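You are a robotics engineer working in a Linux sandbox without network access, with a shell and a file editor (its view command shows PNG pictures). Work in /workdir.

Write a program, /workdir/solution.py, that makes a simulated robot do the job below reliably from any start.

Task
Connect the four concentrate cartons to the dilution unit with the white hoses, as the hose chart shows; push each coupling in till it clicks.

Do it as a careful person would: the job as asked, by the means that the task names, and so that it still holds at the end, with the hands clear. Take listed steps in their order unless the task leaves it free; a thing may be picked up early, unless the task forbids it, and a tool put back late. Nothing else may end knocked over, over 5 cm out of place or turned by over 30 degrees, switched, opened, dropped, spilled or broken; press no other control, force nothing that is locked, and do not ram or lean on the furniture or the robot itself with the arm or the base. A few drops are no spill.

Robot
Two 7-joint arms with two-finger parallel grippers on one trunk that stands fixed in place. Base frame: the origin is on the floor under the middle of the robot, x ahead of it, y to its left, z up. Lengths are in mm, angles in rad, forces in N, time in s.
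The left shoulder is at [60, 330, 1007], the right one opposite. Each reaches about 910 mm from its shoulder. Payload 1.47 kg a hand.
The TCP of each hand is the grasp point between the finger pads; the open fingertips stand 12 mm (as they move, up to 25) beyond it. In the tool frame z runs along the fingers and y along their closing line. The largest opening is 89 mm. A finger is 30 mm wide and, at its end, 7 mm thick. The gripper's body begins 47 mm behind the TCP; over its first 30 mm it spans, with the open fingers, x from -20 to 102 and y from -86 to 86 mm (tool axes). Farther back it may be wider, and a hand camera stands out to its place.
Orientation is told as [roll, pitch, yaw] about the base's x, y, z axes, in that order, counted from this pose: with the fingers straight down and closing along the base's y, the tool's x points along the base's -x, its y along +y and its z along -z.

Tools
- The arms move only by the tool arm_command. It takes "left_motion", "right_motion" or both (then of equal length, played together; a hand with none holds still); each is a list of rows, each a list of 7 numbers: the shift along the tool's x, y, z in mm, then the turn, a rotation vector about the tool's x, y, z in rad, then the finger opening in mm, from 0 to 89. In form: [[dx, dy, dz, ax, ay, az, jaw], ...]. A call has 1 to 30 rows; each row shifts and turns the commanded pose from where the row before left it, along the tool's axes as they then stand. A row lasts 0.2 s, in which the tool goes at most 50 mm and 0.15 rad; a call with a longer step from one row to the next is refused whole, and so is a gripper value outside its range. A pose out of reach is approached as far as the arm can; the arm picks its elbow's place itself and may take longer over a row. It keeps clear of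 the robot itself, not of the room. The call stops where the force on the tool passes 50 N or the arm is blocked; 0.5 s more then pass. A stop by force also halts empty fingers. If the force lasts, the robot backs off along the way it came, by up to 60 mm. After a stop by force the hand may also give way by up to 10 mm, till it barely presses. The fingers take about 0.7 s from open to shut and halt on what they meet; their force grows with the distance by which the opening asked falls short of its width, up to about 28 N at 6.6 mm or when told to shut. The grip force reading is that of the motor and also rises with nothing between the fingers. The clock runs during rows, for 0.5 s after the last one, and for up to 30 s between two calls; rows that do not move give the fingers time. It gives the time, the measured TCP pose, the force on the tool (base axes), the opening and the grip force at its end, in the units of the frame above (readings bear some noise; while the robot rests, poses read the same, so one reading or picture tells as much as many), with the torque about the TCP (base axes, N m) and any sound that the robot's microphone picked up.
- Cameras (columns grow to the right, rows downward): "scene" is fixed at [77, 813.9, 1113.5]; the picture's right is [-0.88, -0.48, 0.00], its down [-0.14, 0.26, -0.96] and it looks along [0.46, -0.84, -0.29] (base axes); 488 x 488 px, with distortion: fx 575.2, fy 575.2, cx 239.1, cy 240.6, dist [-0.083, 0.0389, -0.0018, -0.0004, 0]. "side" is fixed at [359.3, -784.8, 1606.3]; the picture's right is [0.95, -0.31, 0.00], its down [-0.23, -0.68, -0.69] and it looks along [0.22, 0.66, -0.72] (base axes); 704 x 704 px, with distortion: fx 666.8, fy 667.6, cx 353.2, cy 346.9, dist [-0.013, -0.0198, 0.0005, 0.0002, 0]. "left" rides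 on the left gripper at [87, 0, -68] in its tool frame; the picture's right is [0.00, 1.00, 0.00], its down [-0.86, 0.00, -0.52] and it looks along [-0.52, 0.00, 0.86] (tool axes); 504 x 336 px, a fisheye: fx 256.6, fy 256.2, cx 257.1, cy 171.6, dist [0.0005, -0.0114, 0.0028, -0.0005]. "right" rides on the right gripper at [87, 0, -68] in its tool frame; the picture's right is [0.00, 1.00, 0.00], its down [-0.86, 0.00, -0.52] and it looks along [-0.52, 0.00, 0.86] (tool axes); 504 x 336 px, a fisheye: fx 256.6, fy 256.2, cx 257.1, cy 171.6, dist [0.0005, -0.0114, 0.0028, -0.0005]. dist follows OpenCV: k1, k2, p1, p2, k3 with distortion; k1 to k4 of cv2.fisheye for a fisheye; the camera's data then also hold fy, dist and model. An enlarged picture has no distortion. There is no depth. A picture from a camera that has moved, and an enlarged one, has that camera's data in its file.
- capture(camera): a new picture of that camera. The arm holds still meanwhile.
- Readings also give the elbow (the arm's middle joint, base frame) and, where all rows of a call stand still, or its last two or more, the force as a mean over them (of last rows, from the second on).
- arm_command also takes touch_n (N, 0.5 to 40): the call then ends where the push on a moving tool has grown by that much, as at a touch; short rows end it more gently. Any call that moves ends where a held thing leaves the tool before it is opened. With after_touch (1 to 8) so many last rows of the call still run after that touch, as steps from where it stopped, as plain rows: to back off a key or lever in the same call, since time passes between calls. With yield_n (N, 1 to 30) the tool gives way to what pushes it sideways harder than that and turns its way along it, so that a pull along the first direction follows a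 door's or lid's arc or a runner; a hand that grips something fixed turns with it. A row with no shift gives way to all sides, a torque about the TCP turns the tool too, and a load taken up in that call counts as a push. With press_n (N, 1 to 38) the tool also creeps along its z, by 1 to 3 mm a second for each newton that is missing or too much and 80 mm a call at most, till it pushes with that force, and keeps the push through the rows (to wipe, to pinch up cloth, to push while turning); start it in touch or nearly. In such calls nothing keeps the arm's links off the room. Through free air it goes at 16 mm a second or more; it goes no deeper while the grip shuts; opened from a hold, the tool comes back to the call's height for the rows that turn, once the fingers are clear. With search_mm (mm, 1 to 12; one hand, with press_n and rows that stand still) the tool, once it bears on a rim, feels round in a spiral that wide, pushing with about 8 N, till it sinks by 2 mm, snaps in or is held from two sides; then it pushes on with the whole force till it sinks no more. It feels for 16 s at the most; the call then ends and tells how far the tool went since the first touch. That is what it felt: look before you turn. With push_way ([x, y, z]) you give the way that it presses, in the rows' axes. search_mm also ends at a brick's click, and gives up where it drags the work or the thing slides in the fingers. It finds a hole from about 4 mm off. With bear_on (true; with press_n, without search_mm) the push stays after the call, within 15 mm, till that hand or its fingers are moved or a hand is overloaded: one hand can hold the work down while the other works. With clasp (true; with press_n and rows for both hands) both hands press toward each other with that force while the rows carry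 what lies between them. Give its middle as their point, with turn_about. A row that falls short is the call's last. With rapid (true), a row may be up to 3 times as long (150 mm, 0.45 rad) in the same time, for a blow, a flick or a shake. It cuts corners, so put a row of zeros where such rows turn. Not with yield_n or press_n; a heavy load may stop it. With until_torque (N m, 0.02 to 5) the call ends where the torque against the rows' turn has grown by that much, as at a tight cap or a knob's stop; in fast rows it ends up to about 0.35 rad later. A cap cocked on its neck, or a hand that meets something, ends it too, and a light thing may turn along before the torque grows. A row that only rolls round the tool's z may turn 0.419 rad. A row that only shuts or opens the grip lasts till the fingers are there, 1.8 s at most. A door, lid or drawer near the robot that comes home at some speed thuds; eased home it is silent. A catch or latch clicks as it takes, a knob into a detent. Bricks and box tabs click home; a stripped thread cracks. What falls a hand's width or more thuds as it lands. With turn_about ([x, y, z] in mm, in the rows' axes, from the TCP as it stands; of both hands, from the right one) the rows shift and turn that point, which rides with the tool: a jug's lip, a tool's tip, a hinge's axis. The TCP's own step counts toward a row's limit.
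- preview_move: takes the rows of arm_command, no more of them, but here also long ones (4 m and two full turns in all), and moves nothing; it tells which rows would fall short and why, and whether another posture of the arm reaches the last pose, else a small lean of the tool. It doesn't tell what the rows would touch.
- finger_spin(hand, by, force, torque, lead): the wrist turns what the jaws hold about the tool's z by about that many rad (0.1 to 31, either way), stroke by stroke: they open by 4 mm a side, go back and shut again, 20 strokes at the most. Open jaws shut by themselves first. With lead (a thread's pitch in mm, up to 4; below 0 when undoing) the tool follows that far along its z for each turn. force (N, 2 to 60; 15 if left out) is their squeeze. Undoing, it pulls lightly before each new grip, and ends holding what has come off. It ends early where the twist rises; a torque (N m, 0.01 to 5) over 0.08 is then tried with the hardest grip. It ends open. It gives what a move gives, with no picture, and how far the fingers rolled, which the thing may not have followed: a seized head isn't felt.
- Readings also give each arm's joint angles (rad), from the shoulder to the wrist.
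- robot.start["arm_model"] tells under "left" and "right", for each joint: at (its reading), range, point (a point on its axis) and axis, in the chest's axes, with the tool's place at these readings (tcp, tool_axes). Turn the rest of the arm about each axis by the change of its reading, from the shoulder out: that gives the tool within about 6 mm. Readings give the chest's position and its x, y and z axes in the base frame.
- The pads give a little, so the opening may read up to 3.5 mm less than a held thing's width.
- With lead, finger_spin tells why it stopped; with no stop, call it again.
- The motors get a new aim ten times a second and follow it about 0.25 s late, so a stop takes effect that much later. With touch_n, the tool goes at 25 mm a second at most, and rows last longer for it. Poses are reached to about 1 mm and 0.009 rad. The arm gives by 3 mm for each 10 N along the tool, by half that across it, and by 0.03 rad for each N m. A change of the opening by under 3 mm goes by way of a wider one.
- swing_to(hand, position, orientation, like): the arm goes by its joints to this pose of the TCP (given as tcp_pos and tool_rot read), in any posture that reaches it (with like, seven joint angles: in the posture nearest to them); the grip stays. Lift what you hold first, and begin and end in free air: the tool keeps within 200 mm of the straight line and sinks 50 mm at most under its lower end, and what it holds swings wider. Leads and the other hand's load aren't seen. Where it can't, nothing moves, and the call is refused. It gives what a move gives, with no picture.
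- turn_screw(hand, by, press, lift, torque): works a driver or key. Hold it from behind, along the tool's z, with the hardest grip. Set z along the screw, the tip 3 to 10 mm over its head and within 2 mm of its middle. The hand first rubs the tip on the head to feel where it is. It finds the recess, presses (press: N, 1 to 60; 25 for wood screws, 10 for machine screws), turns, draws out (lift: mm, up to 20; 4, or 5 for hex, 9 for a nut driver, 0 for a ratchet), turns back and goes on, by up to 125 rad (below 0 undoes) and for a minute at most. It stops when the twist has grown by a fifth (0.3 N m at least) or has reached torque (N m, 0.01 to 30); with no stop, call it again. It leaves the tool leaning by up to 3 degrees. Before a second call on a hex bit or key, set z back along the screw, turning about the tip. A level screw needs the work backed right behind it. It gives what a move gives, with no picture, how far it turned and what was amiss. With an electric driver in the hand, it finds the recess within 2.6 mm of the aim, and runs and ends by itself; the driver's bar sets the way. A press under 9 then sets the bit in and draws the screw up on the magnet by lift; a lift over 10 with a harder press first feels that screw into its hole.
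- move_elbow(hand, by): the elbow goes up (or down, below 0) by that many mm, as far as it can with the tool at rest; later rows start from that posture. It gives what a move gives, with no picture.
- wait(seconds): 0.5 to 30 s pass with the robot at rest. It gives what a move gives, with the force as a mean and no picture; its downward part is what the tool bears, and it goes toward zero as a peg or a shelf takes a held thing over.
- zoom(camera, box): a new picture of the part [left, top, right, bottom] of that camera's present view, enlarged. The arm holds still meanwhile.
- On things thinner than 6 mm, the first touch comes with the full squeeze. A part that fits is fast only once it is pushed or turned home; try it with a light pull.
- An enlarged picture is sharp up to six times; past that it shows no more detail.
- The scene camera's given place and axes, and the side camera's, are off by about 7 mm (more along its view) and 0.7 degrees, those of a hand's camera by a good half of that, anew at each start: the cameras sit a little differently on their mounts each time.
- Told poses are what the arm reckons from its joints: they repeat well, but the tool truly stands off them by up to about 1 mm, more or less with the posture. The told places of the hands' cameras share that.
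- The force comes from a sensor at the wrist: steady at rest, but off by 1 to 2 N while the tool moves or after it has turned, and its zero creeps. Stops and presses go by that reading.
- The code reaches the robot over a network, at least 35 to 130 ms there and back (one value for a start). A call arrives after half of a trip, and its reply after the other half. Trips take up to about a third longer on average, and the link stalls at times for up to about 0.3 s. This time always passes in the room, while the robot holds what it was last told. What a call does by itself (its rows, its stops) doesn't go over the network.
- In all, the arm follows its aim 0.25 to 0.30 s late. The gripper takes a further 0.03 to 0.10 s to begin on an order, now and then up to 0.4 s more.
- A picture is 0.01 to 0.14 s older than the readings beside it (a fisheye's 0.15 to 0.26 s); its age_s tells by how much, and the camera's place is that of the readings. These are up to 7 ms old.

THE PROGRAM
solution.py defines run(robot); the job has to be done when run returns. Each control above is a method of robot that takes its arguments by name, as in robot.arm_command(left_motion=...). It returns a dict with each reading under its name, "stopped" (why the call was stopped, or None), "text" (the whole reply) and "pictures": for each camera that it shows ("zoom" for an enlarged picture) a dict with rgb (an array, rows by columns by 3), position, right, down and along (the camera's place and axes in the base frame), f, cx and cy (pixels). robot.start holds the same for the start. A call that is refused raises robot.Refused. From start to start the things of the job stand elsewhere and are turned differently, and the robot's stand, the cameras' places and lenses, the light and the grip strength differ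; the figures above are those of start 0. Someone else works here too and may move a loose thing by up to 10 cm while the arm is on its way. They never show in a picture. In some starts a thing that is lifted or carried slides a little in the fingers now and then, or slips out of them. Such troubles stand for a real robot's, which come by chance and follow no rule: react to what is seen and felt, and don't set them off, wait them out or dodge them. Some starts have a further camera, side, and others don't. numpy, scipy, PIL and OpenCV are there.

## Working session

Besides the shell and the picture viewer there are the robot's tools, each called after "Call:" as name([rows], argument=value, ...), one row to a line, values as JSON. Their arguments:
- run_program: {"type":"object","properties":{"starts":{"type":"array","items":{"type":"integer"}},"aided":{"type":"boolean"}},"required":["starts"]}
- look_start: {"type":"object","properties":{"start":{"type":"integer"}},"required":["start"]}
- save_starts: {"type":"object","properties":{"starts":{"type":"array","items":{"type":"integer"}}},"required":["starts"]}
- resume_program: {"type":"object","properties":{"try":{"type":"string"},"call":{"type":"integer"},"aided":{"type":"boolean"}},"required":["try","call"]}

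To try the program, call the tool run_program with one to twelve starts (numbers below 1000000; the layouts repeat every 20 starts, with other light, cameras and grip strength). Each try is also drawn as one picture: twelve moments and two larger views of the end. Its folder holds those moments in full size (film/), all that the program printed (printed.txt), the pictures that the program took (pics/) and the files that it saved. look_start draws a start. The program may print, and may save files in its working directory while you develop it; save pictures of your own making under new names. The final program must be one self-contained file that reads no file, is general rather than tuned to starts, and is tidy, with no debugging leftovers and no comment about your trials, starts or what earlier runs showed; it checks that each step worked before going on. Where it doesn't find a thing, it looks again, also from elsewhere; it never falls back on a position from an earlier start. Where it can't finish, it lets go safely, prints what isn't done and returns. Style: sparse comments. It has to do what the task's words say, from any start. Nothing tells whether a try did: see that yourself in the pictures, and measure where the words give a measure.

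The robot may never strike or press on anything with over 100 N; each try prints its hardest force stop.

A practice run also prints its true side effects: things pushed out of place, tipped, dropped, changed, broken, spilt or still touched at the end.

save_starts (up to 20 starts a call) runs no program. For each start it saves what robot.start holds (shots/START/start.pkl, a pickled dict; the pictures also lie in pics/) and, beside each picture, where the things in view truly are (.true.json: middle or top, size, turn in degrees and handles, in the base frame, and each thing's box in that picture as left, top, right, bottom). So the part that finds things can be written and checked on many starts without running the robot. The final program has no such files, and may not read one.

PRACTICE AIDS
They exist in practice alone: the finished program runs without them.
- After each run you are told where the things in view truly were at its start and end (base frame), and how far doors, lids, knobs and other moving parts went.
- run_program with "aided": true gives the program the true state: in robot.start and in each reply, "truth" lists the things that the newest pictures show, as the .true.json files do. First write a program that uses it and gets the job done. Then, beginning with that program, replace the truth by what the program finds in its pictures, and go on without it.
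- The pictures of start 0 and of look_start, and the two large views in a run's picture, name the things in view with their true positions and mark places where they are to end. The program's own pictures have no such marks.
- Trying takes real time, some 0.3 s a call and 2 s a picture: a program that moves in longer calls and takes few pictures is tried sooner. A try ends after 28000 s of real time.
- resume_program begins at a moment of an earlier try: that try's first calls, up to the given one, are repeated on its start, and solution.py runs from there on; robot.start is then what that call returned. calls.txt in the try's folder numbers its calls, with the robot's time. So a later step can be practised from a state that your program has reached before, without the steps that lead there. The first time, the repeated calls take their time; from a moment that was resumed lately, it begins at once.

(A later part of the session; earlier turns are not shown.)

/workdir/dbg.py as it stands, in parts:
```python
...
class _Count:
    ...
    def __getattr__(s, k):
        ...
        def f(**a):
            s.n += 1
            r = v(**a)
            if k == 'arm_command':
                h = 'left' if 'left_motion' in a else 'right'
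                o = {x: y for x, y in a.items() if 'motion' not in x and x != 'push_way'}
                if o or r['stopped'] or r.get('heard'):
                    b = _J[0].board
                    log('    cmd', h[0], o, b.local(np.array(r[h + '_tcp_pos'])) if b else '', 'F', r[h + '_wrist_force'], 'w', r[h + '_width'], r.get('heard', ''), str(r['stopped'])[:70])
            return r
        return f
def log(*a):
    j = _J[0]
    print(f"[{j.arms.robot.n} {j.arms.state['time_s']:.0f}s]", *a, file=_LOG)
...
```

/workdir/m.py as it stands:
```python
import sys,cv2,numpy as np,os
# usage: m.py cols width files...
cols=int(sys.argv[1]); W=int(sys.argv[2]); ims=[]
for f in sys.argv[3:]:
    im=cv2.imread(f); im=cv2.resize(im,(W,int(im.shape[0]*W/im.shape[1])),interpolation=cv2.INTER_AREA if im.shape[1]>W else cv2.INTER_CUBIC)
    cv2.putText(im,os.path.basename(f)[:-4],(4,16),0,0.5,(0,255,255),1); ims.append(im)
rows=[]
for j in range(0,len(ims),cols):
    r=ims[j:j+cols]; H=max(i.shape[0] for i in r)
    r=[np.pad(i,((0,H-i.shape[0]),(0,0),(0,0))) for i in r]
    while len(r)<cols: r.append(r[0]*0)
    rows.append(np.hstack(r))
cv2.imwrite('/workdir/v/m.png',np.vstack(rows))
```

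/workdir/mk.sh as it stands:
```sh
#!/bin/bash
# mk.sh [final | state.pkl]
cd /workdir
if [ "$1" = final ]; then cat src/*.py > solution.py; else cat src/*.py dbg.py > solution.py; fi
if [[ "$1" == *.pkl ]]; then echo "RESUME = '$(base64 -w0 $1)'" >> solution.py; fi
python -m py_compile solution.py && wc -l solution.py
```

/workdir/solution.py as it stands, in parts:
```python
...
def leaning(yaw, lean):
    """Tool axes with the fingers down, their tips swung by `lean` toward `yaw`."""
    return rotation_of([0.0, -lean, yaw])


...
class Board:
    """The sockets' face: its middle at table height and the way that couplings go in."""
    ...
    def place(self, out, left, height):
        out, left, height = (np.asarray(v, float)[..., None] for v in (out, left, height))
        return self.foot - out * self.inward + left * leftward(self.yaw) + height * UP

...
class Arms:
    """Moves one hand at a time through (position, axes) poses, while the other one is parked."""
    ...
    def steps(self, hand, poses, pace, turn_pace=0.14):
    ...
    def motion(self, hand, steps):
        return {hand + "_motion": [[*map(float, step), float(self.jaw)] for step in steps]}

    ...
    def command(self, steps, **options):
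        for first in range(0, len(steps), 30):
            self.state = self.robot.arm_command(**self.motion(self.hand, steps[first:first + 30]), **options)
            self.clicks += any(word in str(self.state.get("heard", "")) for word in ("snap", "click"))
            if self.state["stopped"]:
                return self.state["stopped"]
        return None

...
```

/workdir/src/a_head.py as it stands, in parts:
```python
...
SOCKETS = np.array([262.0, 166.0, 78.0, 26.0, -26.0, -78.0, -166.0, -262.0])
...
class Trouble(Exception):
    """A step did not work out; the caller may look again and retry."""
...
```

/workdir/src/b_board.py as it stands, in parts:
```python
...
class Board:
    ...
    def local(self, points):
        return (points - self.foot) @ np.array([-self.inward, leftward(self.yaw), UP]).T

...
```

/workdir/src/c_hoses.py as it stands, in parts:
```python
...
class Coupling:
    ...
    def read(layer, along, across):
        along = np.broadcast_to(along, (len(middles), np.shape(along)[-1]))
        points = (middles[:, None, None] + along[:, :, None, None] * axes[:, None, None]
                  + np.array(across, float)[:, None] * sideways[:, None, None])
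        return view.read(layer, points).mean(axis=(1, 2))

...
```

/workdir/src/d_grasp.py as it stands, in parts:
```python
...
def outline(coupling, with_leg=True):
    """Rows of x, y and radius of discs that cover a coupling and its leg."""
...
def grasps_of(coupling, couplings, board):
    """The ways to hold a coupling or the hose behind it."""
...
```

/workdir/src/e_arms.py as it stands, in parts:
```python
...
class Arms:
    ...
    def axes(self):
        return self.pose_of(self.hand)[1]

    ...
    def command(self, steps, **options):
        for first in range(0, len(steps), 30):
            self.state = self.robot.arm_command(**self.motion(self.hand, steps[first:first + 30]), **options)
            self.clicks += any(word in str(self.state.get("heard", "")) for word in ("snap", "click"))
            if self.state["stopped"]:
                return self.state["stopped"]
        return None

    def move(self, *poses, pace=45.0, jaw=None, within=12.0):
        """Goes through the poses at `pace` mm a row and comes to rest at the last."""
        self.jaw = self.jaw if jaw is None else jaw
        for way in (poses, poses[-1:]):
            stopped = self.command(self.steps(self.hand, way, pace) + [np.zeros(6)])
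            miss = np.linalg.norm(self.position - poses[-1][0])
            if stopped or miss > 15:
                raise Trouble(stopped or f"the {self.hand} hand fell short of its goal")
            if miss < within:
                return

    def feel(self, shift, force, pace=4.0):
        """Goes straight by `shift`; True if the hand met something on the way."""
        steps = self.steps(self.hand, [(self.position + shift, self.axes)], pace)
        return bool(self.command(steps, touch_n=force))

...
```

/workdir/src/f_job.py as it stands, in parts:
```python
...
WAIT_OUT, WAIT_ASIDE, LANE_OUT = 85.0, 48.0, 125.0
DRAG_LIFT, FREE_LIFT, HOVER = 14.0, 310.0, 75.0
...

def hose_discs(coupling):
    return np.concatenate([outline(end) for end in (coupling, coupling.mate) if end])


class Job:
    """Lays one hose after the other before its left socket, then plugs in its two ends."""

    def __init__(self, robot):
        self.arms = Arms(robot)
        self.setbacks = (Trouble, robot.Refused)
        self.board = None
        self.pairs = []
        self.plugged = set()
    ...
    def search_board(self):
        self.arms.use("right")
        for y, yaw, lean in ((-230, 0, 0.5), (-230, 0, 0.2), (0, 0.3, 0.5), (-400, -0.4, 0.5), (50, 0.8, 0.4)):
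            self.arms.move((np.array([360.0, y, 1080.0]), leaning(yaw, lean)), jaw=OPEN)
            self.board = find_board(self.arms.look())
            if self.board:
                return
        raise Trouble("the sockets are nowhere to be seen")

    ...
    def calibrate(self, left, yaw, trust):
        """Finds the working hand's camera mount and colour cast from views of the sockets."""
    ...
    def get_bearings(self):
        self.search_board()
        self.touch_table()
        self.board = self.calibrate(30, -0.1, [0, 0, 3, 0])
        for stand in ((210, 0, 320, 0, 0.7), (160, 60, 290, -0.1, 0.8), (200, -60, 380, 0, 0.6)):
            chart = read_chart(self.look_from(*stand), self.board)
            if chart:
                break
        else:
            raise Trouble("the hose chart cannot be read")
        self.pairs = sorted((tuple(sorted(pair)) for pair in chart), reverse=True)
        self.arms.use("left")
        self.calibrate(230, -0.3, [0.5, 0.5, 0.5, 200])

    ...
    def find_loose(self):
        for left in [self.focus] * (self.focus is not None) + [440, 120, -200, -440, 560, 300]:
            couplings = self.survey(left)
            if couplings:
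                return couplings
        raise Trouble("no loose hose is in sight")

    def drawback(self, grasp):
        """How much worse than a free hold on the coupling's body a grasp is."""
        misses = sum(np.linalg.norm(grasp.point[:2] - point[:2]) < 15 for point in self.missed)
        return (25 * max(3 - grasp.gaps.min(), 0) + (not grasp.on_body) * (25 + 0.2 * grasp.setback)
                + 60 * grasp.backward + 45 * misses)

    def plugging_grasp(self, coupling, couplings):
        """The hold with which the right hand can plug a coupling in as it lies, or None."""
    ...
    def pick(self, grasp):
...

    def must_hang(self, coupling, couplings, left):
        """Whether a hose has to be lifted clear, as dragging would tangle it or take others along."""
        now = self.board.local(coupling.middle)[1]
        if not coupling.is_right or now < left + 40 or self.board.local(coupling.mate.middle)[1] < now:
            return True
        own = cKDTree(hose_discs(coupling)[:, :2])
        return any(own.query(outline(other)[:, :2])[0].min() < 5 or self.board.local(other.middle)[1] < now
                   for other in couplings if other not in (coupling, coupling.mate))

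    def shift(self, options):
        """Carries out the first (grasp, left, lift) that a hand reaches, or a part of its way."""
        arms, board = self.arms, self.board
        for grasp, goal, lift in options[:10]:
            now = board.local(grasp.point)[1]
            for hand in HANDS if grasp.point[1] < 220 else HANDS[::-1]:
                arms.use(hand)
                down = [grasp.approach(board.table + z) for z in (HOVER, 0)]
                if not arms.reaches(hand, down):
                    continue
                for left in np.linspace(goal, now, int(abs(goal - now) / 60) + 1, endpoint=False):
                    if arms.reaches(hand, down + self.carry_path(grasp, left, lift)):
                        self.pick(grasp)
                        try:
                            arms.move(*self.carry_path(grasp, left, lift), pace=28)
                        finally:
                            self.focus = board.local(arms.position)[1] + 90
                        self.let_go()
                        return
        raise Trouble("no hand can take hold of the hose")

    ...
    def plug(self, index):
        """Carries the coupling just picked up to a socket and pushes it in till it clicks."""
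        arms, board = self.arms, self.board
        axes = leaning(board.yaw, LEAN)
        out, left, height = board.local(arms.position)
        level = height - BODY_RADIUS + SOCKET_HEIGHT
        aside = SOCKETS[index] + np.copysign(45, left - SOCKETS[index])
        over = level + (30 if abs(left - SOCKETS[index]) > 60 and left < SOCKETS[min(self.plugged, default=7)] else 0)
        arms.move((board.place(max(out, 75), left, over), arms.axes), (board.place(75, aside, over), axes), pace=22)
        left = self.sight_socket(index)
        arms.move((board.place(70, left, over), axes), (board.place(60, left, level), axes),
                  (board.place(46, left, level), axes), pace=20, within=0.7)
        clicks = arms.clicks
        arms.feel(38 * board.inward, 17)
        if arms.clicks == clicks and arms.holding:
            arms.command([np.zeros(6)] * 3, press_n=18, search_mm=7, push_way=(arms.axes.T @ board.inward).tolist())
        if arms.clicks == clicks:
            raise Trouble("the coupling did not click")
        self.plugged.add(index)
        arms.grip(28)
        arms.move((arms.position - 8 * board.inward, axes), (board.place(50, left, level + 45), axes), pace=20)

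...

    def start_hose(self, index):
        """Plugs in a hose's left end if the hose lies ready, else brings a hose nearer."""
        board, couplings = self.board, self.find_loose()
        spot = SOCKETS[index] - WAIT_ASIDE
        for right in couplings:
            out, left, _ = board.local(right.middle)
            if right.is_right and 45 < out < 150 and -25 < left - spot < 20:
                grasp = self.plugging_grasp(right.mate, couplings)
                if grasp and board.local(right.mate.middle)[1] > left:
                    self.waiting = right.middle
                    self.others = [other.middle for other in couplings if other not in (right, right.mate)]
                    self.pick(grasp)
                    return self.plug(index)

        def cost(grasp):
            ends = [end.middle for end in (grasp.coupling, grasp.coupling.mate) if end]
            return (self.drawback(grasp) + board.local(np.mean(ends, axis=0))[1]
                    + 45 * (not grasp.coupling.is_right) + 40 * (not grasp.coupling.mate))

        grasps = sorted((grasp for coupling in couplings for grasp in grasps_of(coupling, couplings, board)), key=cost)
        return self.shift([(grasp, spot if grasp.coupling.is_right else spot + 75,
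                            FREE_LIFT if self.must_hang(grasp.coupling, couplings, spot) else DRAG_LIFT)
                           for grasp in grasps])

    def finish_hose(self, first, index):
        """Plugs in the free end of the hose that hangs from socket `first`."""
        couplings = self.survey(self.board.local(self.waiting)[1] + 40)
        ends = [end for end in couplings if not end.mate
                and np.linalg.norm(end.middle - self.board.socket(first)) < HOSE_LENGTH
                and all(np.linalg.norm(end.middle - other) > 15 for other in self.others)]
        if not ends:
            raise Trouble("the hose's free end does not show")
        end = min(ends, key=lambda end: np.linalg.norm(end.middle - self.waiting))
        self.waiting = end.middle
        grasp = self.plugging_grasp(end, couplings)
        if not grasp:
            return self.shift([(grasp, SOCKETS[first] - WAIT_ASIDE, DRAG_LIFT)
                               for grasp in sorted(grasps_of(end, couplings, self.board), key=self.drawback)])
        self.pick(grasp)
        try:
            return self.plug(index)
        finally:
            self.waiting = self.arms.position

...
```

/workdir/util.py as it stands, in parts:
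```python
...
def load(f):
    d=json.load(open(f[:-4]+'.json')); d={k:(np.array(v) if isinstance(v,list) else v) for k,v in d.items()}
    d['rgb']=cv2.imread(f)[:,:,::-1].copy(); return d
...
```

View /workdir/v/m.png

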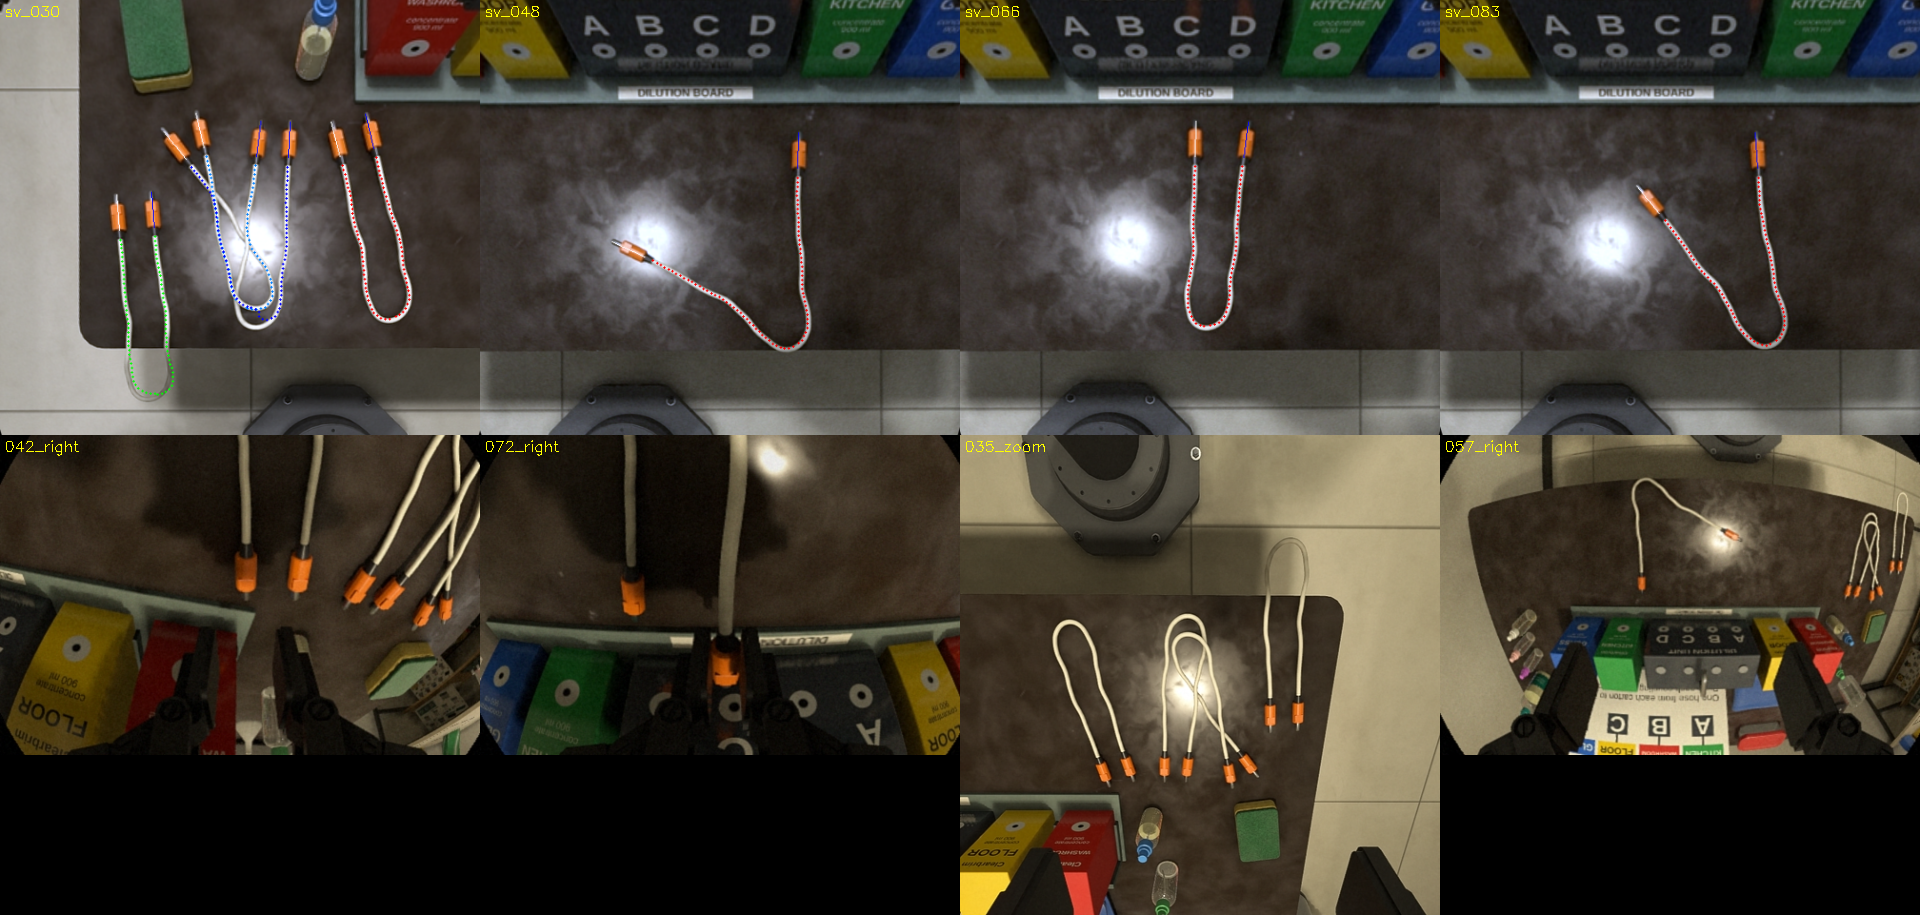

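```bash
cd /workdir && cat > e1.py <<'E'
def run(robot):
    A=Arms(robot); b=Board(np.array([605,-359.8,730.6]),-0.011)
    print(A.state['left_joint angles'],A.state['left_elbow'],A.state['right_elbow'])
    for p in ((130,160,140,0.2,0.4),(130,200,140,0.05,0.4),(130,200,170,0.05,0.3)):
        pose=(b.place(*p[:3]),leaning(*p[3:]))
        print(robot.preview_move(**A.motion('left',A.steps('left',[pose],400,1)))['text'])
    A.command(A.steps('left',[(b.place(130,160,140),leaning(.2,.4))],45)); print(A.state['text'])
E
cat src/*.py e1.py > solution.py; python - <<'E'
import pickle
D=pickle.load(open('runs/007_start0/data.pkl','rb'))
print(D['left',0,560,-150,-1.5]['text'])
E
```

```text
left hand would fall short: row 1, 2 (row 1: joint 1 at its end (1 is at the shoulder); short by 78.0 mm and 0.349 rad; another posture of the arm reaches the last pose)
```

Call:
resume_program(try="008_start17", call=22)

```text
start 17: the program ran to its end; ended at 30 s after 5 calls; force stops 0; side effects: none; picture: runs/009_start17/film.png
truly, at the start (base frame, mm): white suction hose middle [354.0, 191.0, 734.0]; orange hose coupling middle [473.0, 214.0, 737.0], turned -88.0 degrees; orange hose coupling middle [474.0, 175.0, 737.0], turned -88.0 degrees; white suction hose middle [351.0, 61.0, 734.0]; orange hose coupling middle [470.0, 87.0, 737.0], turned -87.0 degrees; orange hose coupling middle [472.0, 48.0, 737.0], turned -87.0 degrees; white suction hose middle [484.0, 67.0, 736.0]; orange hose coupling middle [600.0, 98.0, 738.0], turned -82.0 degrees; orange hose coupling middle [605.0, 59.0, 738.0], turned -82.0 degrees; white suction hose middle [408.0, -33.0, 734.0]; orange hose coupling middle [528.0, -17.0, 737.0], turned -92.0 degrees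; orange hose coupling middle [527.0, -56.0, 737.0], turned -92.0 degrees; blue spray button middle [620.0, 0.0, 837.0], slid to -0.0 (shut 0.0, open 5.0); blue spray head middle [620.0, 0.0, 805.0], turned 0.0 degrees; sponge middle [640.0, 170.0, 746.0]; blue-topped spray bottle middle [620.0, 0.0, 776.0], turned 0.0 degrees
truly, at the end (base frame, mm): white suction hose middle [354.0, 191.0, 734.0]; orange hose coupling middle [473.0, 214.0, 737.0], turned -88.0 degrees; orange hose coupling middle [474.0, 175.0, 737.0], turned -88.0 degrees; white suction hose middle [351.0, 61.0, 734.0]; orange hose coupling middle [470.0, 87.0, 737.0], turned -87.0 degrees; orange hose coupling middle [472.0, 48.0, 737.0], turned -87.0 degrees; white suction hose middle [484.0, 67.0, 736.0]; orange hose coupling middle [600.0, 98.0, 738.0], turned -82.0 degrees; orange hose coupling middle [605.0, 59.0, 738.0], turned -82.0 degrees; white suction hose middle [408.0, -33.0, 734.0]; orange hose coupling middle [528.0, -17.0, 737.0], turned -92.0 degrees; orange hose coupling middle [527.0, -56.0, 737.0], turned -92.0 degrees; red concentrate carton middle [650.0, -98.0, 813.0], turned -90.0 degrees; yellow concentrate carton middle [650.0, -194.0, 813.0], turned -90.0 degrees; blue spray button middle [620.0, 0.0, 837.0], slid to -0.0 (shut 0.0, open 5.0); blue spray head middle [620.0, 0.0, 805.0], turned 0.0 degrees
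truly, parts that move: blue spray button slides from 0 (shut) to 5 (open) mm: -0 at the start, -0 to -0 on the way, -0 at the end
[3.061, -1.34, -1.567, 1.532, -1.531, 1.489, -2.023] [349.0, 301.0, 1073.9] [-56.9, -533.0, 1191.2]
left hand would fall short: row 1 (row 1: joint 1 at its end (1 is at the shoulder); short by 87.0 mm and 0.576 rad; another posture of the arm reaches the last pose)
left hand would fall short: row 1 (row 1: joint 1 at its end (1 is at the shoulder); short by 55.0 mm and 0.419 rad; another posture of the arm reaches the last pose)
left hand would fall short: row 1 (row 1: joint 1 at its end (1 is at the shoulder); short by 66.0 mm and 0.384 rad; another posture of the arm reaches the last pose)
time_s: 30.1
left_tcp_pos: [519.6, -123.7, 861.4]
left_tool_rot: [-0.003, -0.211, -0.334]
left_wrist_force: [0.0, 0.0, -0.1]
left_torque: [0.01, -0.01, 0.0]
left_width: 88.8
left_gripper_force: 0.1
left_joint angles: [3.061, -1.363, -1.546, 1.532, -1.553, 1.508, -2.014]
left_elbow: [350.1, 301.0, 1068.9]
left hand out of reach, approached as far as the arm can: row 1 (row 1: joint 1 at its end (1 is at the shoulder); short by 17.0 mm and 0.105 rad)
right_tcp_pos: [329.7, -479.8, 1100.3]
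right_tool_rot: [-0.002, -0.004, -0.002]
right_wrist_force: [0.2, -0.2, -0.2]
right_torque: [0.03, 0.04, -0.01]
right_width: 88.3
right_gripper_force: 0.1
right_joint angles: [0.897, -1.033, -0.731, 2.114, -0.644, 1.854, -2.883]
right_elbow: [-56.9, -533.0, 1191.2]
left joints allow a turn about the tool's z of: [1.047, -5.061]
chest position: [0.1, -0.0, 1007.1]
chest axes: [[1.0, 0.0, 0.0], [0.0, 1.0, 0.0], [0.0, 0.0, 1.0]]
```

```bash
cd /workdir && cat > ed.py <<'E'
def sub(f,a,b):
    s=open(f).read(); assert s.count(a)==1,(s.count(a),a); open(f,'w').write(s.replace(a,b))
def between(f,a,z,b):
    s=open(f).read(); i=s.index(a); j=s.index(z,i+1) if z else len(s); open(f,'w').write(s[:i]+b+s[j:])
A,B,C,D,E,F=['/workdir/src/'+n+'.py' for n in ('a_head','b_board','c_hoses','d_grasp','e_arms','f_job')]
E
python - <<'X'
from ed import *
between(E,'    def move(','    def feel(','''    def move(self, *poses, pace=45.0, jaw=None, within=8.0):
        """Goes through the poses at `pace` mm a row and comes to rest at the last."""
        self.jaw = self.jaw if jaw is None else jaw
        for _ in range(3):
            points = np.array([self.position] + [position for position, _ in poses])
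            stopped = self.command(self.steps(self.hand, poses, pace) + [np.zeros(6)])
            if stopped:
                raise Trouble(stopped)
            gaps = np.linalg.norm(points - self.position, axis=1)
            twist = Rotation.from_matrix(self.axes.T @ poses[-1][1]).magnitude()
            if gaps[-1] < within and twist < 0.04:
                return
            poses = poses[np.argmin(gaps[:-1] + gaps[1:] - np.linalg.norm(np.diff(points, axis=0), axis=1)):]
            if "at its end" in self.state["text"]:
                self.state = self.robot.move_elbow(hand=self.hand, by=-70 if "7 at its end" in self.state["text"] else 140)
        if gaps[-1] > 8 or twist > 0.06:
            raise Trouble(f"the {self.hand} hand fell short of its goal")

''')
sub(E,'''            if self.state["stopped"]:
                return self.state["stopped"]
        return None
''','''            if self.state["stopped"] or "out of reach" in self.state["text"]:
                break
        return self.state["stopped"]
''')
sub(F,'self.calibrate(230, -0.3,','self.calibrate(270, -0.45,')
sub(F,'np.copysign(45,','np.copysign(80,')
between(F,'        over = level','        arms.move(','        over = level + 25\n')
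between(F,'    def must_hang(','    def shift(','''    def lift_for(self, coupling, couplings, goal):
        """A hose is dragged if it can trail freely behind the held end, else it is lifted clear."""
        now = self.board.local(coupling.middle)[1]
        if not coupling.is_right or abs(now - goal) < 20 or self.board.local(coupling.mate.middle)[1] < max(now, goal):
            return FREE_LIFT
        others = [other for other in couplings if other not in (coupling, coupling.mate)]
        hindered = any(touches(coupling, other) or self.board.local(other.middle)[1] < now for other in others)
        return FREE_LIFT if hindered else DRAG_LIFT

''')
between(F,'def hose_discs(','class Job','''def touches(coupling, other):
    """Whether the hose of `coupling` meets the coupling `other` or its leg."""
    hose = np.concatenate([outline(end)[:, :2] for end in (coupling, coupling.mate) if end])
    return cKDTree(hose).query(outline(other)[:, :2])[0].min() < 5


''')
between(F,'    def start_hose(','    def finish_hose(','''    def bring_hose(self, couplings, spot):
        """Moves the handiest hose so that its right end lies at `spot`."""
        board = self.board

        def cost(grasp):
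            end = grasp.coupling
            middle = np.mean([part.middle for part in (end, end.mate) if part], axis=0)
            return (self.drawback(grasp) + abs(board.local(middle)[1] - spot)
                    + 45 * (not end.is_right) + 40 * (not end.mate))

        grasps = sorted((grasp for end in couplings for grasp in grasps_of(end, couplings, board)), key=cost)
        self.shift([(grasp, spot + 75 * (not grasp.coupling.is_right), self.lift_for(grasp.coupling, couplings, spot))
                    for grasp in grasps])

    def put_aside(self, strays, couplings, spot):
        """Lifts a hose that is in the way to the left of the working place."""
        grasps = sorted((grasp for end in strays for grasp in grasps_of(end, couplings, self.board)),
                        key=lambda grasp: self.drawback(grasp) + 45 * (not grasp.coupling.is_right))
        try:
            self.shift([(grasp, max(spot + 300, 290), FREE_LIFT) for grasp in grasps])
        finally:
            self.focus = spot + 90

    def start_hose(self, index):
        """Plugs in a hose's left end if the hose lies ready and alone, else works toward that."""
        board, couplings = self.board, self.find_loose()
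        spot = SOCKETS[index] - WAIT_ASIDE
        for right in couplings:
            out, left, _ = board.local(right.middle)
            if not (right.is_right and 45 < out < 160 and -25 < left - spot < 20):
                continue
            others = [other for other in couplings if other not in (right, right.mate)]
            strays = [other for other in others if touches(right, other) or board.local(other.middle)[1] < spot + 110]
            if strays:
                return self.put_aside(strays, couplings, spot)
            grasp = self.plugging_grasp(right.mate, couplings)
            if grasp and board.local(right.mate.middle)[1] > left:
                self.waiting, self.others = right.middle, [other.middle for other in others]
                self.pick(grasp)
                return self.plug(index)
        return self.bring_hose(couplings, spot)

''')
sub('dbg.py',"            return r\n        return f","""            if 'out of reach' in r['text'] or k == 'move_elbow': log('    REACH', k, [l for l in r['text'].split('\\n') if 'reach' in l or 'elbow' in l])
            return r
        return f""")
X
./mk.sh
```

```text
1066 solution.py
```

Call:
run_program(starts=[0,17,12])

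```text
start 0: the program ran to its end; ended at 379 s after 256 calls; force stops 0; side effects: none; picture: runs/010_start0/film.png
truly, at the start (base frame, mm): white suction hose middle [380.0, 335.0, 733.0]; orange hose coupling middle [498.0, 365.0, 737.0], turned -85.0 degrees; orange hose coupling middle [501.0, 326.0, 737.0], turned -85.0 degrees; white suction hose middle [476.0, 239.0, 737.0]; orange hose coupling middle [575.0, 300.0, 739.0], turned 130.0 degrees; orange hose coupling middle [591.0, 272.0, 738.0], turned 102.0 degrees; white suction hose middle [461.0, 202.0, 735.0]; orange hose coupling middle [580.0, 208.0, 738.0], turned -97.0 degrees; orange hose coupling middle [580.0, 174.0, 737.0], turned -93.0 degrees; white suction hose middle [468.0, 73.0, 734.0]; orange hose coupling middle [580.0, 119.0, 737.0], turned -77.0 degrees; orange hose coupling middle [589.0, 81.0, 737.0], turned -77.0 degrees; blue spray button middle [670.0, 150.0, 837.0], slid to -0.0 (shut 0.0, open 5.0); blue spray head middle [670.0, 150.0, 805.0], turned 0.0 degrees
truly, at the end (base frame, mm): white suction hose middle [541.0, -67.0, 768.0]; orange hose coupling middle [643.0, 52.0, 786.0], turned -90.0 degrees; orange hose coupling middle [643.0, -184.0, 786.0], turned -90.0 degrees; white suction hose middle [534.0, -142.0, 763.0]; orange hose coupling middle [642.0, -45.0, 785.0], turned -89.0 degrees; orange hose coupling middle [643.0, -236.0, 785.0], turned -91.0 degrees; white suction hose middle [543.0, -255.0, 764.0]; orange hose coupling middle [642.0, -133.0, 785.0], turned -88.0 degrees; orange hose coupling middle [643.0, -376.0, 786.0], turned -91.0 degrees; white suction hose middle [535.0, -381.0, 760.0]; orange hose coupling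 middle [643.0, -289.0, 785.0], turned -89.0 degrees; orange hose coupling middle [643.0, -472.0, 786.0], turned -90.0 degrees
truly, parts that move: blue spray button slides from 0 (shut) to 5 (open) mm: -0 at the start, -0 to -0 on the way, -0 at the end; dip tube of the blue head turns from -32 (shut) to 32 (open) degrees: -0.1 at the start, -0.1 to -0.1 on the way, -0.1 at the end; dip tube of the white head turns from -32 (shut) to 32 (open) degrees: -0.1 at the start, -0.1 to -0.1 on the way, -0.1 at the end; white spray button slides from 0 (shut) to 5 (open) mm: -0 at the start, -0 to -0 on the way, -0 at the end
Trying again: the left hand fell short of its goal
plugged 8

start 17: the program ran to its end; ended at 37 s after 29 calls; force stops 0; side effects: none; picture: runs/010_start17/film.png
truly, at the start (base frame, mm): white suction hose middle [354.0, 191.0, 734.0]; orange hose coupling middle [473.0, 214.0, 737.0], turned -88.0 degrees; orange hose coupling middle [474.0, 175.0, 737.0], turned -88.0 degrees; white suction hose middle [351.0, 61.0, 734.0]; orange hose coupling middle [470.0, 87.0, 737.0], turned -87.0 degrees; orange hose coupling middle [472.0, 48.0, 737.0], turned -87.0 degrees; white suction hose middle [484.0, 67.0, 736.0]; orange hose coupling middle [600.0, 98.0, 738.0], turned -82.0 degrees; orange hose coupling middle [605.0, 59.0, 738.0], turned -82.0 degrees; white suction hose middle [408.0, -33.0, 734.0]; orange hose coupling middle [528.0, -17.0, 737.0], turned -92.0 degrees; orange hose coupling middle [527.0, -56.0, 737.0], turned -92.0 degrees; blue spray button middle [620.0, 0.0, 837.0], slid to -0.0 (shut 0.0, open 5.0); blue spray head middle [620.0, 0.0, 805.0], turned 0.0 degrees; sponge middle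 [640.0, 170.0, 746.0]; blue-topped spray bottle middle [620.0, 0.0, 776.0], turned 0.0 degrees
truly, at the end (base frame, mm): white suction hose middle [354.0, 191.0, 734.0]; orange hose coupling middle [473.0, 214.0, 737.0], turned -88.0 degrees; orange hose coupling middle [474.0, 175.0, 737.0], turned -88.0 degrees; white suction hose middle [351.0, 61.0, 734.0]; orange hose coupling middle [470.0, 87.0, 737.0], turned -87.0 degrees; orange hose coupling middle [472.0, 48.0, 737.0], turned -87.0 degrees; white suction hose middle [484.0, 67.0, 736.0]; orange hose coupling middle [600.0, 98.0, 738.0], turned -82.0 degrees; orange hose coupling middle [605.0, 59.0, 738.0], turned -82.0 degrees; white suction hose middle [408.0, -33.0, 734.0]; orange hose coupling middle [528.0, -17.0, 737.0], turned -92.0 degrees; orange hose coupling middle [527.0, -56.0, 737.0], turned -92.0 degrees; green concentrate carton middle [650.0, -526.0, 813.0], turned -90.0 degrees; dilution unit middle [650.0, -360.0, 834.0], turned -90.0 degrees
truly, parts that move: blue spray button slides from 0 (shut) to 5 (open) mm: -0 at the start, -0 to -0 on the way, -0 at the end
Giving up: the left hand fell short of its goal
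plugged 0

start 12: the program ran to its end; ended at 495 s after 362 calls; force stops 0; side effects: none; picture: runs/010_start12/film.png
truly, at the start (base frame, mm): white suction hose middle [495.0, 388.0, 734.0]; orange hose coupling middle [616.0, 377.0, 737.0], turned -104.0 degrees; orange hose coupling middle [606.0, 339.0, 737.0], turned -104.0 degrees; white suction hose middle [429.0, 229.0, 734.0]; orange hose coupling middle [535.0, 287.0, 737.0], turned -73.0 degrees; orange hose coupling middle [549.0, 248.0, 738.0], turned -71.0 degrees; white suction hose middle [525.0, 217.0, 735.0]; orange hose coupling middle [645.0, 224.0, 737.0], turned -96.0 degrees; orange hose coupling middle [645.0, 201.0, 738.0], turned -90.0 degrees; white suction hose middle [531.0, 32.0, 734.0]; orange hose coupling middle [620.0, 115.0, 737.0], turned -56.0 degrees; orange hose coupling middle [642.0, 83.0, 737.0], turned -56.0 degrees
truly, at the end (base frame, mm): white suction hose middle [495.0, 388.0, 734.0]; orange hose coupling middle [616.0, 377.0, 737.0], turned -104.0 degrees; orange hose coupling middle [606.0, 339.0, 737.0], turned -104.0 degrees; white suction hose middle [428.0, 220.0, 733.0]; orange hose coupling middle [536.0, 287.0, 738.0], turned -69.0 degrees; orange hose coupling middle [552.0, 210.0, 737.0], turned -82.0 degrees; white suction hose middle [449.0, -107.0, 684.0]; orange hose coupling middle [432.0, -106.0, 515.0], turned -2.0 degrees; orange hose coupling middle [608.0, -104.0, 739.0], turned -132.0 degrees; white suction hose middle [584.0, -381.0, 761.0]; orange hose coupling middle [693.0, -288.0, 786.0], turned -90.0 degrees; orange hose coupling middle [693.0, -472.0, 785.0], turned -90.0 degrees
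truly, parts that move: blue spray button slides from 0 (shut) to 5 (open) mm: -0 at the start, -0 to -0 on the way, -0 at the end; dip tube of the white head turns from -32 (shut) to 32 (open) degrees: -0.1 at the start, -0.1 to -0.1 on the way, -0.1 at the end; white spray button slides from 0 (shut) to 5 (open) mm: -0 at the start, -0 to -0 on the way, -0 at the end; dip tube of the blue head turns from -32 (shut) to 32 (open) degrees: -0.1 at the start, -0.1 to -0.1 on the way, -0.1 at the end
Trying again: stopped in row 8 (right hand): the held thing left the tool; the commanded pose is now the measured one
Trying again: stopped in row 7 (right hand): the held thing left the tool; the commanded pose is now the measured one
Giving up: a hose could not be connected
plugged 2
```

```bash
cd /workdir; cat > lg.sh <<'E'
grep -v -e "touch_n': 3}" -e " held " -e let_go -e " aim " runs/$1/log.txt | sed 's/stopped in row.*changed by.*/touch/; s/  */ /g' | cut -c1-${2:-230}
E
chmod +x lg.sh; ./lg.sh 010_start0 | grep -v STEP; ./lg.sh 010_start17; ./lg.sh 010_start12 | head -44
```

```text
[15 22s] calib [ 654.5 -209. 730.2] 0.004 [-1.4 1.2 5.6 -1.9 7.5 0.1]
[26 35s] calib [ 654.7 -210.3 729.8] 0.002 [-2. -0.1 -1.9 1. 11.3 0.5]
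[30 37s] survey l 440 (64,292,14° 0.87 R) (73,330,14° 0.87 L) (73,384,-3° 0.85 R) (72,418,-7° 0.87 R) (62,483,13° 0.84 L) (78,509,38° 0.83 L) (151,537,5° 0.88 R) (155,576,4° 0.88 L)
[30 37s] shift [(-126, 14.0)]
[33 46s] pick r (64,292,14° 0.87 R) 8.0 [6.5 6.5] 
[48 69s] survey r -36 (86,-121,-1° 0.89 R) (193,63,65° 0.75 L)
[49 69s] pick r (193,63,65° 0.75 L) 8.0 [6.5 6.5] 
[56 82s] plug 5
[58 85s] ring -0.2
[61 89s] cmd r {'touch_n': 17} [ 22.6 -78.7 75.5] F [0.4, 0.0, -0.3] w 14.9 snap touch
[67 97s] survey r -81 (53,-129,-6° 0.88 ?)
[68 97s] pick r (53,-129,-6° 0.88 ?) 8.0 [6.5 6.5] 
[74 107s] plug 7
[76 109s] ring -0.7
[78 112s] cmd r {'touch_n': 17} [ 22.6 -262.7 76.3] F [-0.1, -0.7, 0.1] w 14.9 snap touch
[85 122s] survey l 440 (74,385,-2° 0.86 R) (72,419,-8° 0.89 R) (62,483,12° 0.85 L) (78,509,37° 0.84 L) (152,537,6° 0.89 R) (155,576,4° 0.89 L)
[85 122s] shift [(30, 310.0)]
[88 130s] pick r (74,385,-2° 0.86 R) 8.0 [6.5 5.1] 
[104 158s] survey r 120 (85,32,3° 0.86 R) (118,127,26° 0.86 L)
[105 158s] pick r (118,127,26° 0.86 L) 8.0 [6.5 6.5] 
[111 169s] plug 2
[113 171s] ring 0.1
[117 176s] cmd r {'touch_n': 17} [23.9 77.5 75.6] F [5.7, 1.4, -2.9] w 14.9 snap touch
[123 184s] survey r 72 (52,30,-1° 0.87 ?)
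[124 184s] pick r (52,30,-1° 0.87 ?) 8.0 [6.5 6.5] 
[130 194s] plug 6
[132 197s] ring -0.4
[135 200s] cmd r {'touch_n': 17} [ 22.6 -166.4 76.1] F [-1.0, -0.4, -0.3] w 14.9 snap touch
[142 211s] survey l 440 (116,473,52° 0.87 R) (134,490,49° 0.86 L) (152,537,5° 0.88 R) (155,576,4° 0.89 L)
[142 211s] shift [(118, 14.0)]
[144 211s] pick l (116,473,52° 0.87 R) 45.5 [6.5 6.5] 
[155 231s] REACH arm_command ['left_elbow: [352.0, 301.0, 1055.8]', 'left hand out of reach, approached as far as the arm can: row 3 (row 3: joint 1 at its end (1 is at the shoulder); short by 28.0 mm and 0.0 rad)', 'right_elbow: 
[156 232s] REACH move_elbow ['left_elbow: [352.0, 301.0, 1055.8]', 'left hand out of reach, approached as far as the arm can: row 1', 'right_elbow: [-48.9, -542.0, 1186.1]']
[157 233s] REACH arm_command ['left_elbow: [351.0, 301.1, 1060.0]', 'left hand out of reach, approached as far as the arm can: row 1 (row 1: joint 1 at its end (1 is at the shoulder); short by 19.0 mm and 0.017 rad)', 'right_elbow
[158 234s] REACH move_elbow ['left_elbow: [351.0, 301.1, 1060.0]', 'left hand out of reach, approached as far as the arm can: row 1', 'right_elbow: [-48.9, -542.0, 1186.1]']
[159 235s] REACH arm_command ['left_elbow: [351.1, 300.9, 1063.0]', 'left hand out of reach, approached as far as the arm can: row 1 (row 1: joint 1 at its end (1 is at the shoulder); short by 13.0 mm and 0.017 rad)', 'right_elbow
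[160 236s] REACH move_elbow ['left_elbow: [351.1, 300.9, 1063.0]', 'left hand out of reach, approached as far as the arm can: row 1', 'right_elbow: [-48.9, -542.0, 1186.1]']
[165 241s] survey l 208 (88,123,2° 0.89 R) (172,281,58° 0.78 L)
[167 245s] pick r (172,281,58° 0.78 L) 8.0 [6.5 6.5] 
[173 256s] plug 1
[175 259s] ring 0.2
[179 263s] cmd r {'touch_n': 17} [ 22.8 165.4 75.7] F [5.0, 1.3, -1.8] w 14.9 snap touch
[185 272s] survey r 163 (51,125,-2° 0.88 ?)
[186 272s] pick r (51,125,-2° 0.88 ?) 8.0 [6.5 6.5] 
[192 282s] plug 4
[194 285s] ring 0.5
[196 287s] cmd r {'touch_n': 17} [ 22.1 -26.7 74.9] F [1.1, 0.1, -1.5] w 14.9 snap touch
[203 299s] survey l 440 (151,537,5° 0.89 R) (155,576,4° 0.89 L)
[203 299s] shift [(214, 14.0)]
[205 299s] pick l (151,537,5° 0.89 R) 8.0 [6.5 6.5] 
[221 323s] survey l 304 (85,217,-1° 0.88 R) (172,391,57° 0.84 L)
[223 327s] pick r (172,391,57° 0.84 L) 8.0 [6.5 6.5] 
[229 338s] plug 0
[231 341s] ring -0.4
[234 345s] cmd r {'touch_n': 17} [ 22.3 262.1 76.6] F [-0.9, -0.3, -0.2] w 14.9 snap touch
[240 353s] survey r 257 (51,202,-11° 0.88 ?)
[241 353s] pick r (51,202,-11° 0.88 ?) 8.0 [6.5 6.5] 
[247 363s] plug 3
[249 366s] ring -0.1
[253 371s] cmd r {'touch_n': 17} [22.6 25.7 75.7] F [-0.1, -0.9, -0.5] w 14.9 snap touch
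[256 379s] END [0, 1, 2, 3, 4, 5, 6, 7]
[15 20s] calib [ 606. -361.7 730.2] -0.002 [ 1.5 -4.2 -1.8 5.3 1.3 6.7]
[23 28s] REACH arm_command ['left_elbow: [346.2, 300.9, 1083.0]', 'left hand out of reach, approached as far as the arm can: row 3 (row 3: joint 1 at its end (1 is at the shoulder); short by 19.0 mm and 0.122 rad)', 'right_elbow: 
[24 29s] REACH move_elbow ['left_elbow: [345.1, 301.0, 1088.0]', 'left hand out of reach, approached as far as the arm can: row 1', 'right_elbow: [-58.1, -531.0, 1192.1]']
[25 30s] REACH arm_command ['left_elbow: [345.1, 301.0, 1088.0]', 'left hand out of reach, approached as far as the arm can: row 1 (row 1: joint 1 at its end (1 is at the shoulder); short by 20.0 mm and 0.122 rad)', 'right_elbow: 
[26 31s] REACH move_elbow ['left_elbow: [345.1, 301.0, 1088.0]', 'left hand out of reach, approached as far as the arm can: row 1', 'right_elbow: [-58.1, -531.0, 1192.1]']
[27 32s] REACH arm_command ['left_elbow: [345.1, 301.0, 1088.0]', 'left hand out of reach, approached as far as the arm can: row 1 (row 1: joint 1 at its end (1 is at the shoulder); short by 20.0 mm and 0.122 rad)', 'right_elbow: 
[28 33s] REACH move_elbow ['left_elbow: [345.1, 301.0, 1088.0]', 'left hand out of reach, approached as far as the arm can: row 1', 'right_elbow: [-58.1, -531.0, 1192.1]']
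[28 34s] !! calibrate Trouble('the left hand fell short of its goal')
[29 37s] END []
[15 20s] calib [ 705.8 -208.2 729.6] 0.001 [ 1.4 -1. 3. -1.8 -0.6 -3.9]
[26 32s] calib [ 706.7 -210. 729.7] -0.0 [ 3.5 -1.6 4.6 -2.7 -0.3 3.8]
[26 32s] STEP (5,) []
[30 34s] survey l 440 (62,295,34° 0.86 R) (84,327,34° 0.86 L) (59,412,1° 0.85 R) (60,435,-6° 0.85 L) (154,459,20° 0.75 R) (168,498,17° 0.86 L) (97,550,-14° 0.87 R) (88,588,-14° 0.87 L)
[30 34s] shift [(-126, 14.0)]
[33 42s] pick r (62,295,34° 0.86 R) 8.0 [6.5 6.5] 
[45 65s] STEP (5,) []
[49 67s] survey r -36 (84,-122,-0° 0.89 R) (170,53,56° 0.76 L)
[50 67s] pick r (170,53,56° 0.76 L) 8.0 [6.5 6.5] 
[56 77s] plug 5
[58 80s] ring 0.1
[62 84s] cmd r {'touch_n': 17} [ 37. -77.9 74. ] F [-0.4, 0.1, -0.1] w 14.7 touch
[65 93s] STEP (5, 7) [5]
[69 96s] survey r -82 (53,-129,-5° 0.87 ?)
[70 96s] pick r (53,-129,-5° 0.87 ?) 8.0 [6.5 6.5] 
[76 105s] plug 7
[79 110s] STEP (5, 7) [5]
[83 112s] survey r -133 (30,-136,-20° 0.83 ?)
[83 112s] shift [(-126, 14.0)]
[85 112s] pick r (30,-136,-20° 0.83 ?) 55.5 [6.5 6.5] 
[98 130s] cmd r {} [ 141. -124.7 115.9] F [0.0, 0.2, 0.0] w 19.6 thud None
[98 131s] STEP (5, 7) [5]
[102 133s] survey r -96 (51,-164,-30° 0.88 ?)
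[103 133s] pick r (51,-164,-30° 0.88 ?) 8.0 [6.5 6.5] 
[109 143s] plug 7
[111 145s] ring -0.8
[113 148s] cmd r {'touch_n': 17} [ 23.4 -263.8 74.7] F [3.9, -1.0, -3.0] w 14.7 snap touch
[115 153s] STEP (2,) [5, 7]
[120 158s] survey l 440 (59,412,1° 0.87 R) (59,435,-6° 0.87 L) (154,459,20° 0.76 R) (168,498,17° 0.87 L) (98,550,-14° 0.88 R) (88,588,-15° 0.89 L)
[120 158s] shift [(30, 310.0)]
[128 164s] pick l (59,412,1° 0.87 R) 45.5 [6.5 6.5] 
[137 182s] cmd l {} [130.8 193.3 38.7] F [-0.7, 0.1, -0.3] w 4.9 thud None
[141 188s] STEP (2,) [5, 7]
[145 190s] survey l 283 (98,192,-5° 0.80 ?) (152,420,8° 0.86 R) (168,497,20° 0.87 L) (98,549,-13° 0.85 ?) (88,587,-13° 0.85 ?)
[145 190s] shift [(105, 310.0)]
[148 197s] pick r (98,192,-5° 0.80 ?) 8.0 [6.5 6.5] 
[155 207s] cmd r {} [ 97.2 105.5 40.7] F [-1.0, 0.0, -0.5] w 14.7 thud None
[159 218s] STEP (2,) [5, 7]
[163 221s] survey r 195 (97,109,-2° 0.84 ?) (154,420,8° 0.88 ?)
[163 221s] shift [(105, 310.0)]
[165 221s] pick r (97,109,-2° 0.84 ?) 8.0 [6.5 6.5] 
[173 234s] STEP (2,) [5, 7]
[177 236s] survey r 197 (97,109,-2° 0.83 ?) (152,419,8° 0.88 ?)
[177 236s] shift [(105, 310.0)]
```

View /workdir/runs/010_start0/film.png

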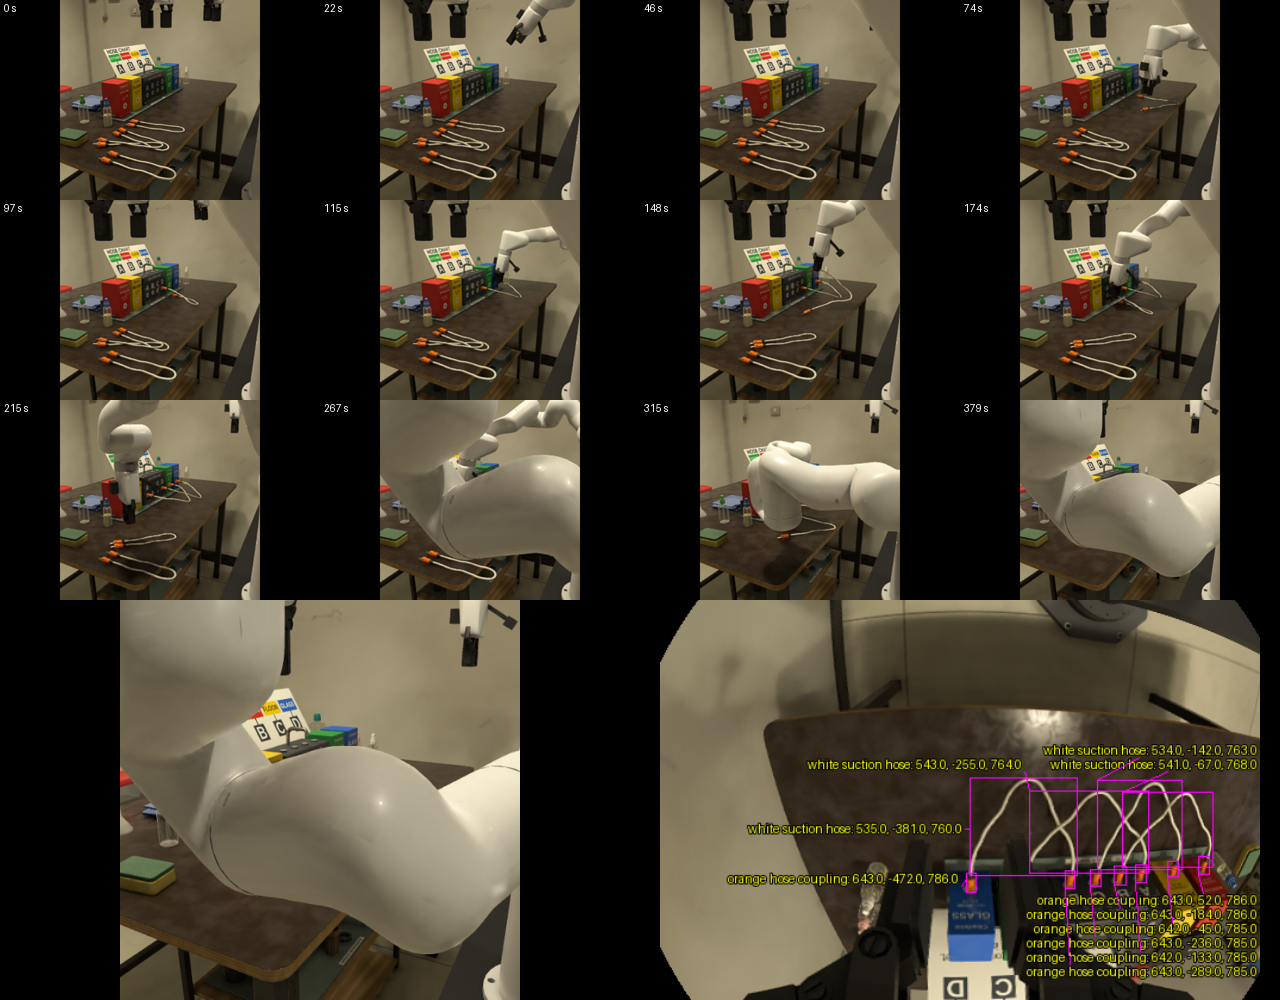

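```bash
cd /workdir && R=runs/010_start12; ls $R/film | tr '\n' ' '; sed -n '/^\[56 /,/^\[65 /p;/^\[76 /,/^\[79 /p' $R/log.txt | cut -c1-200; python m.py 4 480 $R/sv_083.png $R/sv_120.png $R/sv_145.png $R/sv_163.png $(ls $R/film/*.png | sed -n 4,7p)
```

```text
00_0s.png 01_27s.png 02_54s.png 03_80s.png 04_103s.png 05_130s.png 06_163s.png 07_213s.png 08_266s.png 09_335s.png 10_417s.png 11_495s.png [56 77s]     held 14.7 [179.4  40.3  28.6]
[56 77s]   plug 5
[58 80s]     ring 0.1
[62 84s]     cmd r {'touch_n': 17} [ 37.  -77.9  74. ] F [-0.4, 0.1, -0.1] w 14.7  stopped in row 6 (right hand): the force on the tool changed by as muc
[63 86s]     cmd r {'press_n': 18, 'search_mm': 7} [ 21.9 -79.8  77. ] F [-2.1, -0.4, 0.2] w 14.7 snap stopped in row 3 (right hand): it sank and bears again, or is held fro
[65 93s] STEP (5, 7) [5]
[76 105s]     held 14.7 [  64.9 -130.6   28.4]
[76 105s]   plug 7
[77 105s]     cmd r {} [  76.1 -173.   100.7] F [-0.1, -0.8, -0.6] w 0.0  stopped in row 8 (right hand): the held thing left the tool; the comma
[77 108s]   !! plug Trouble('stopped in row 8 (right hand): the held thing left the tool; the commanded pose is now the measured one')
[77 108s]   let_go [  76.1 -173.   100.7] 0.0
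[79 110s] STEP (5, 7) [5]
```

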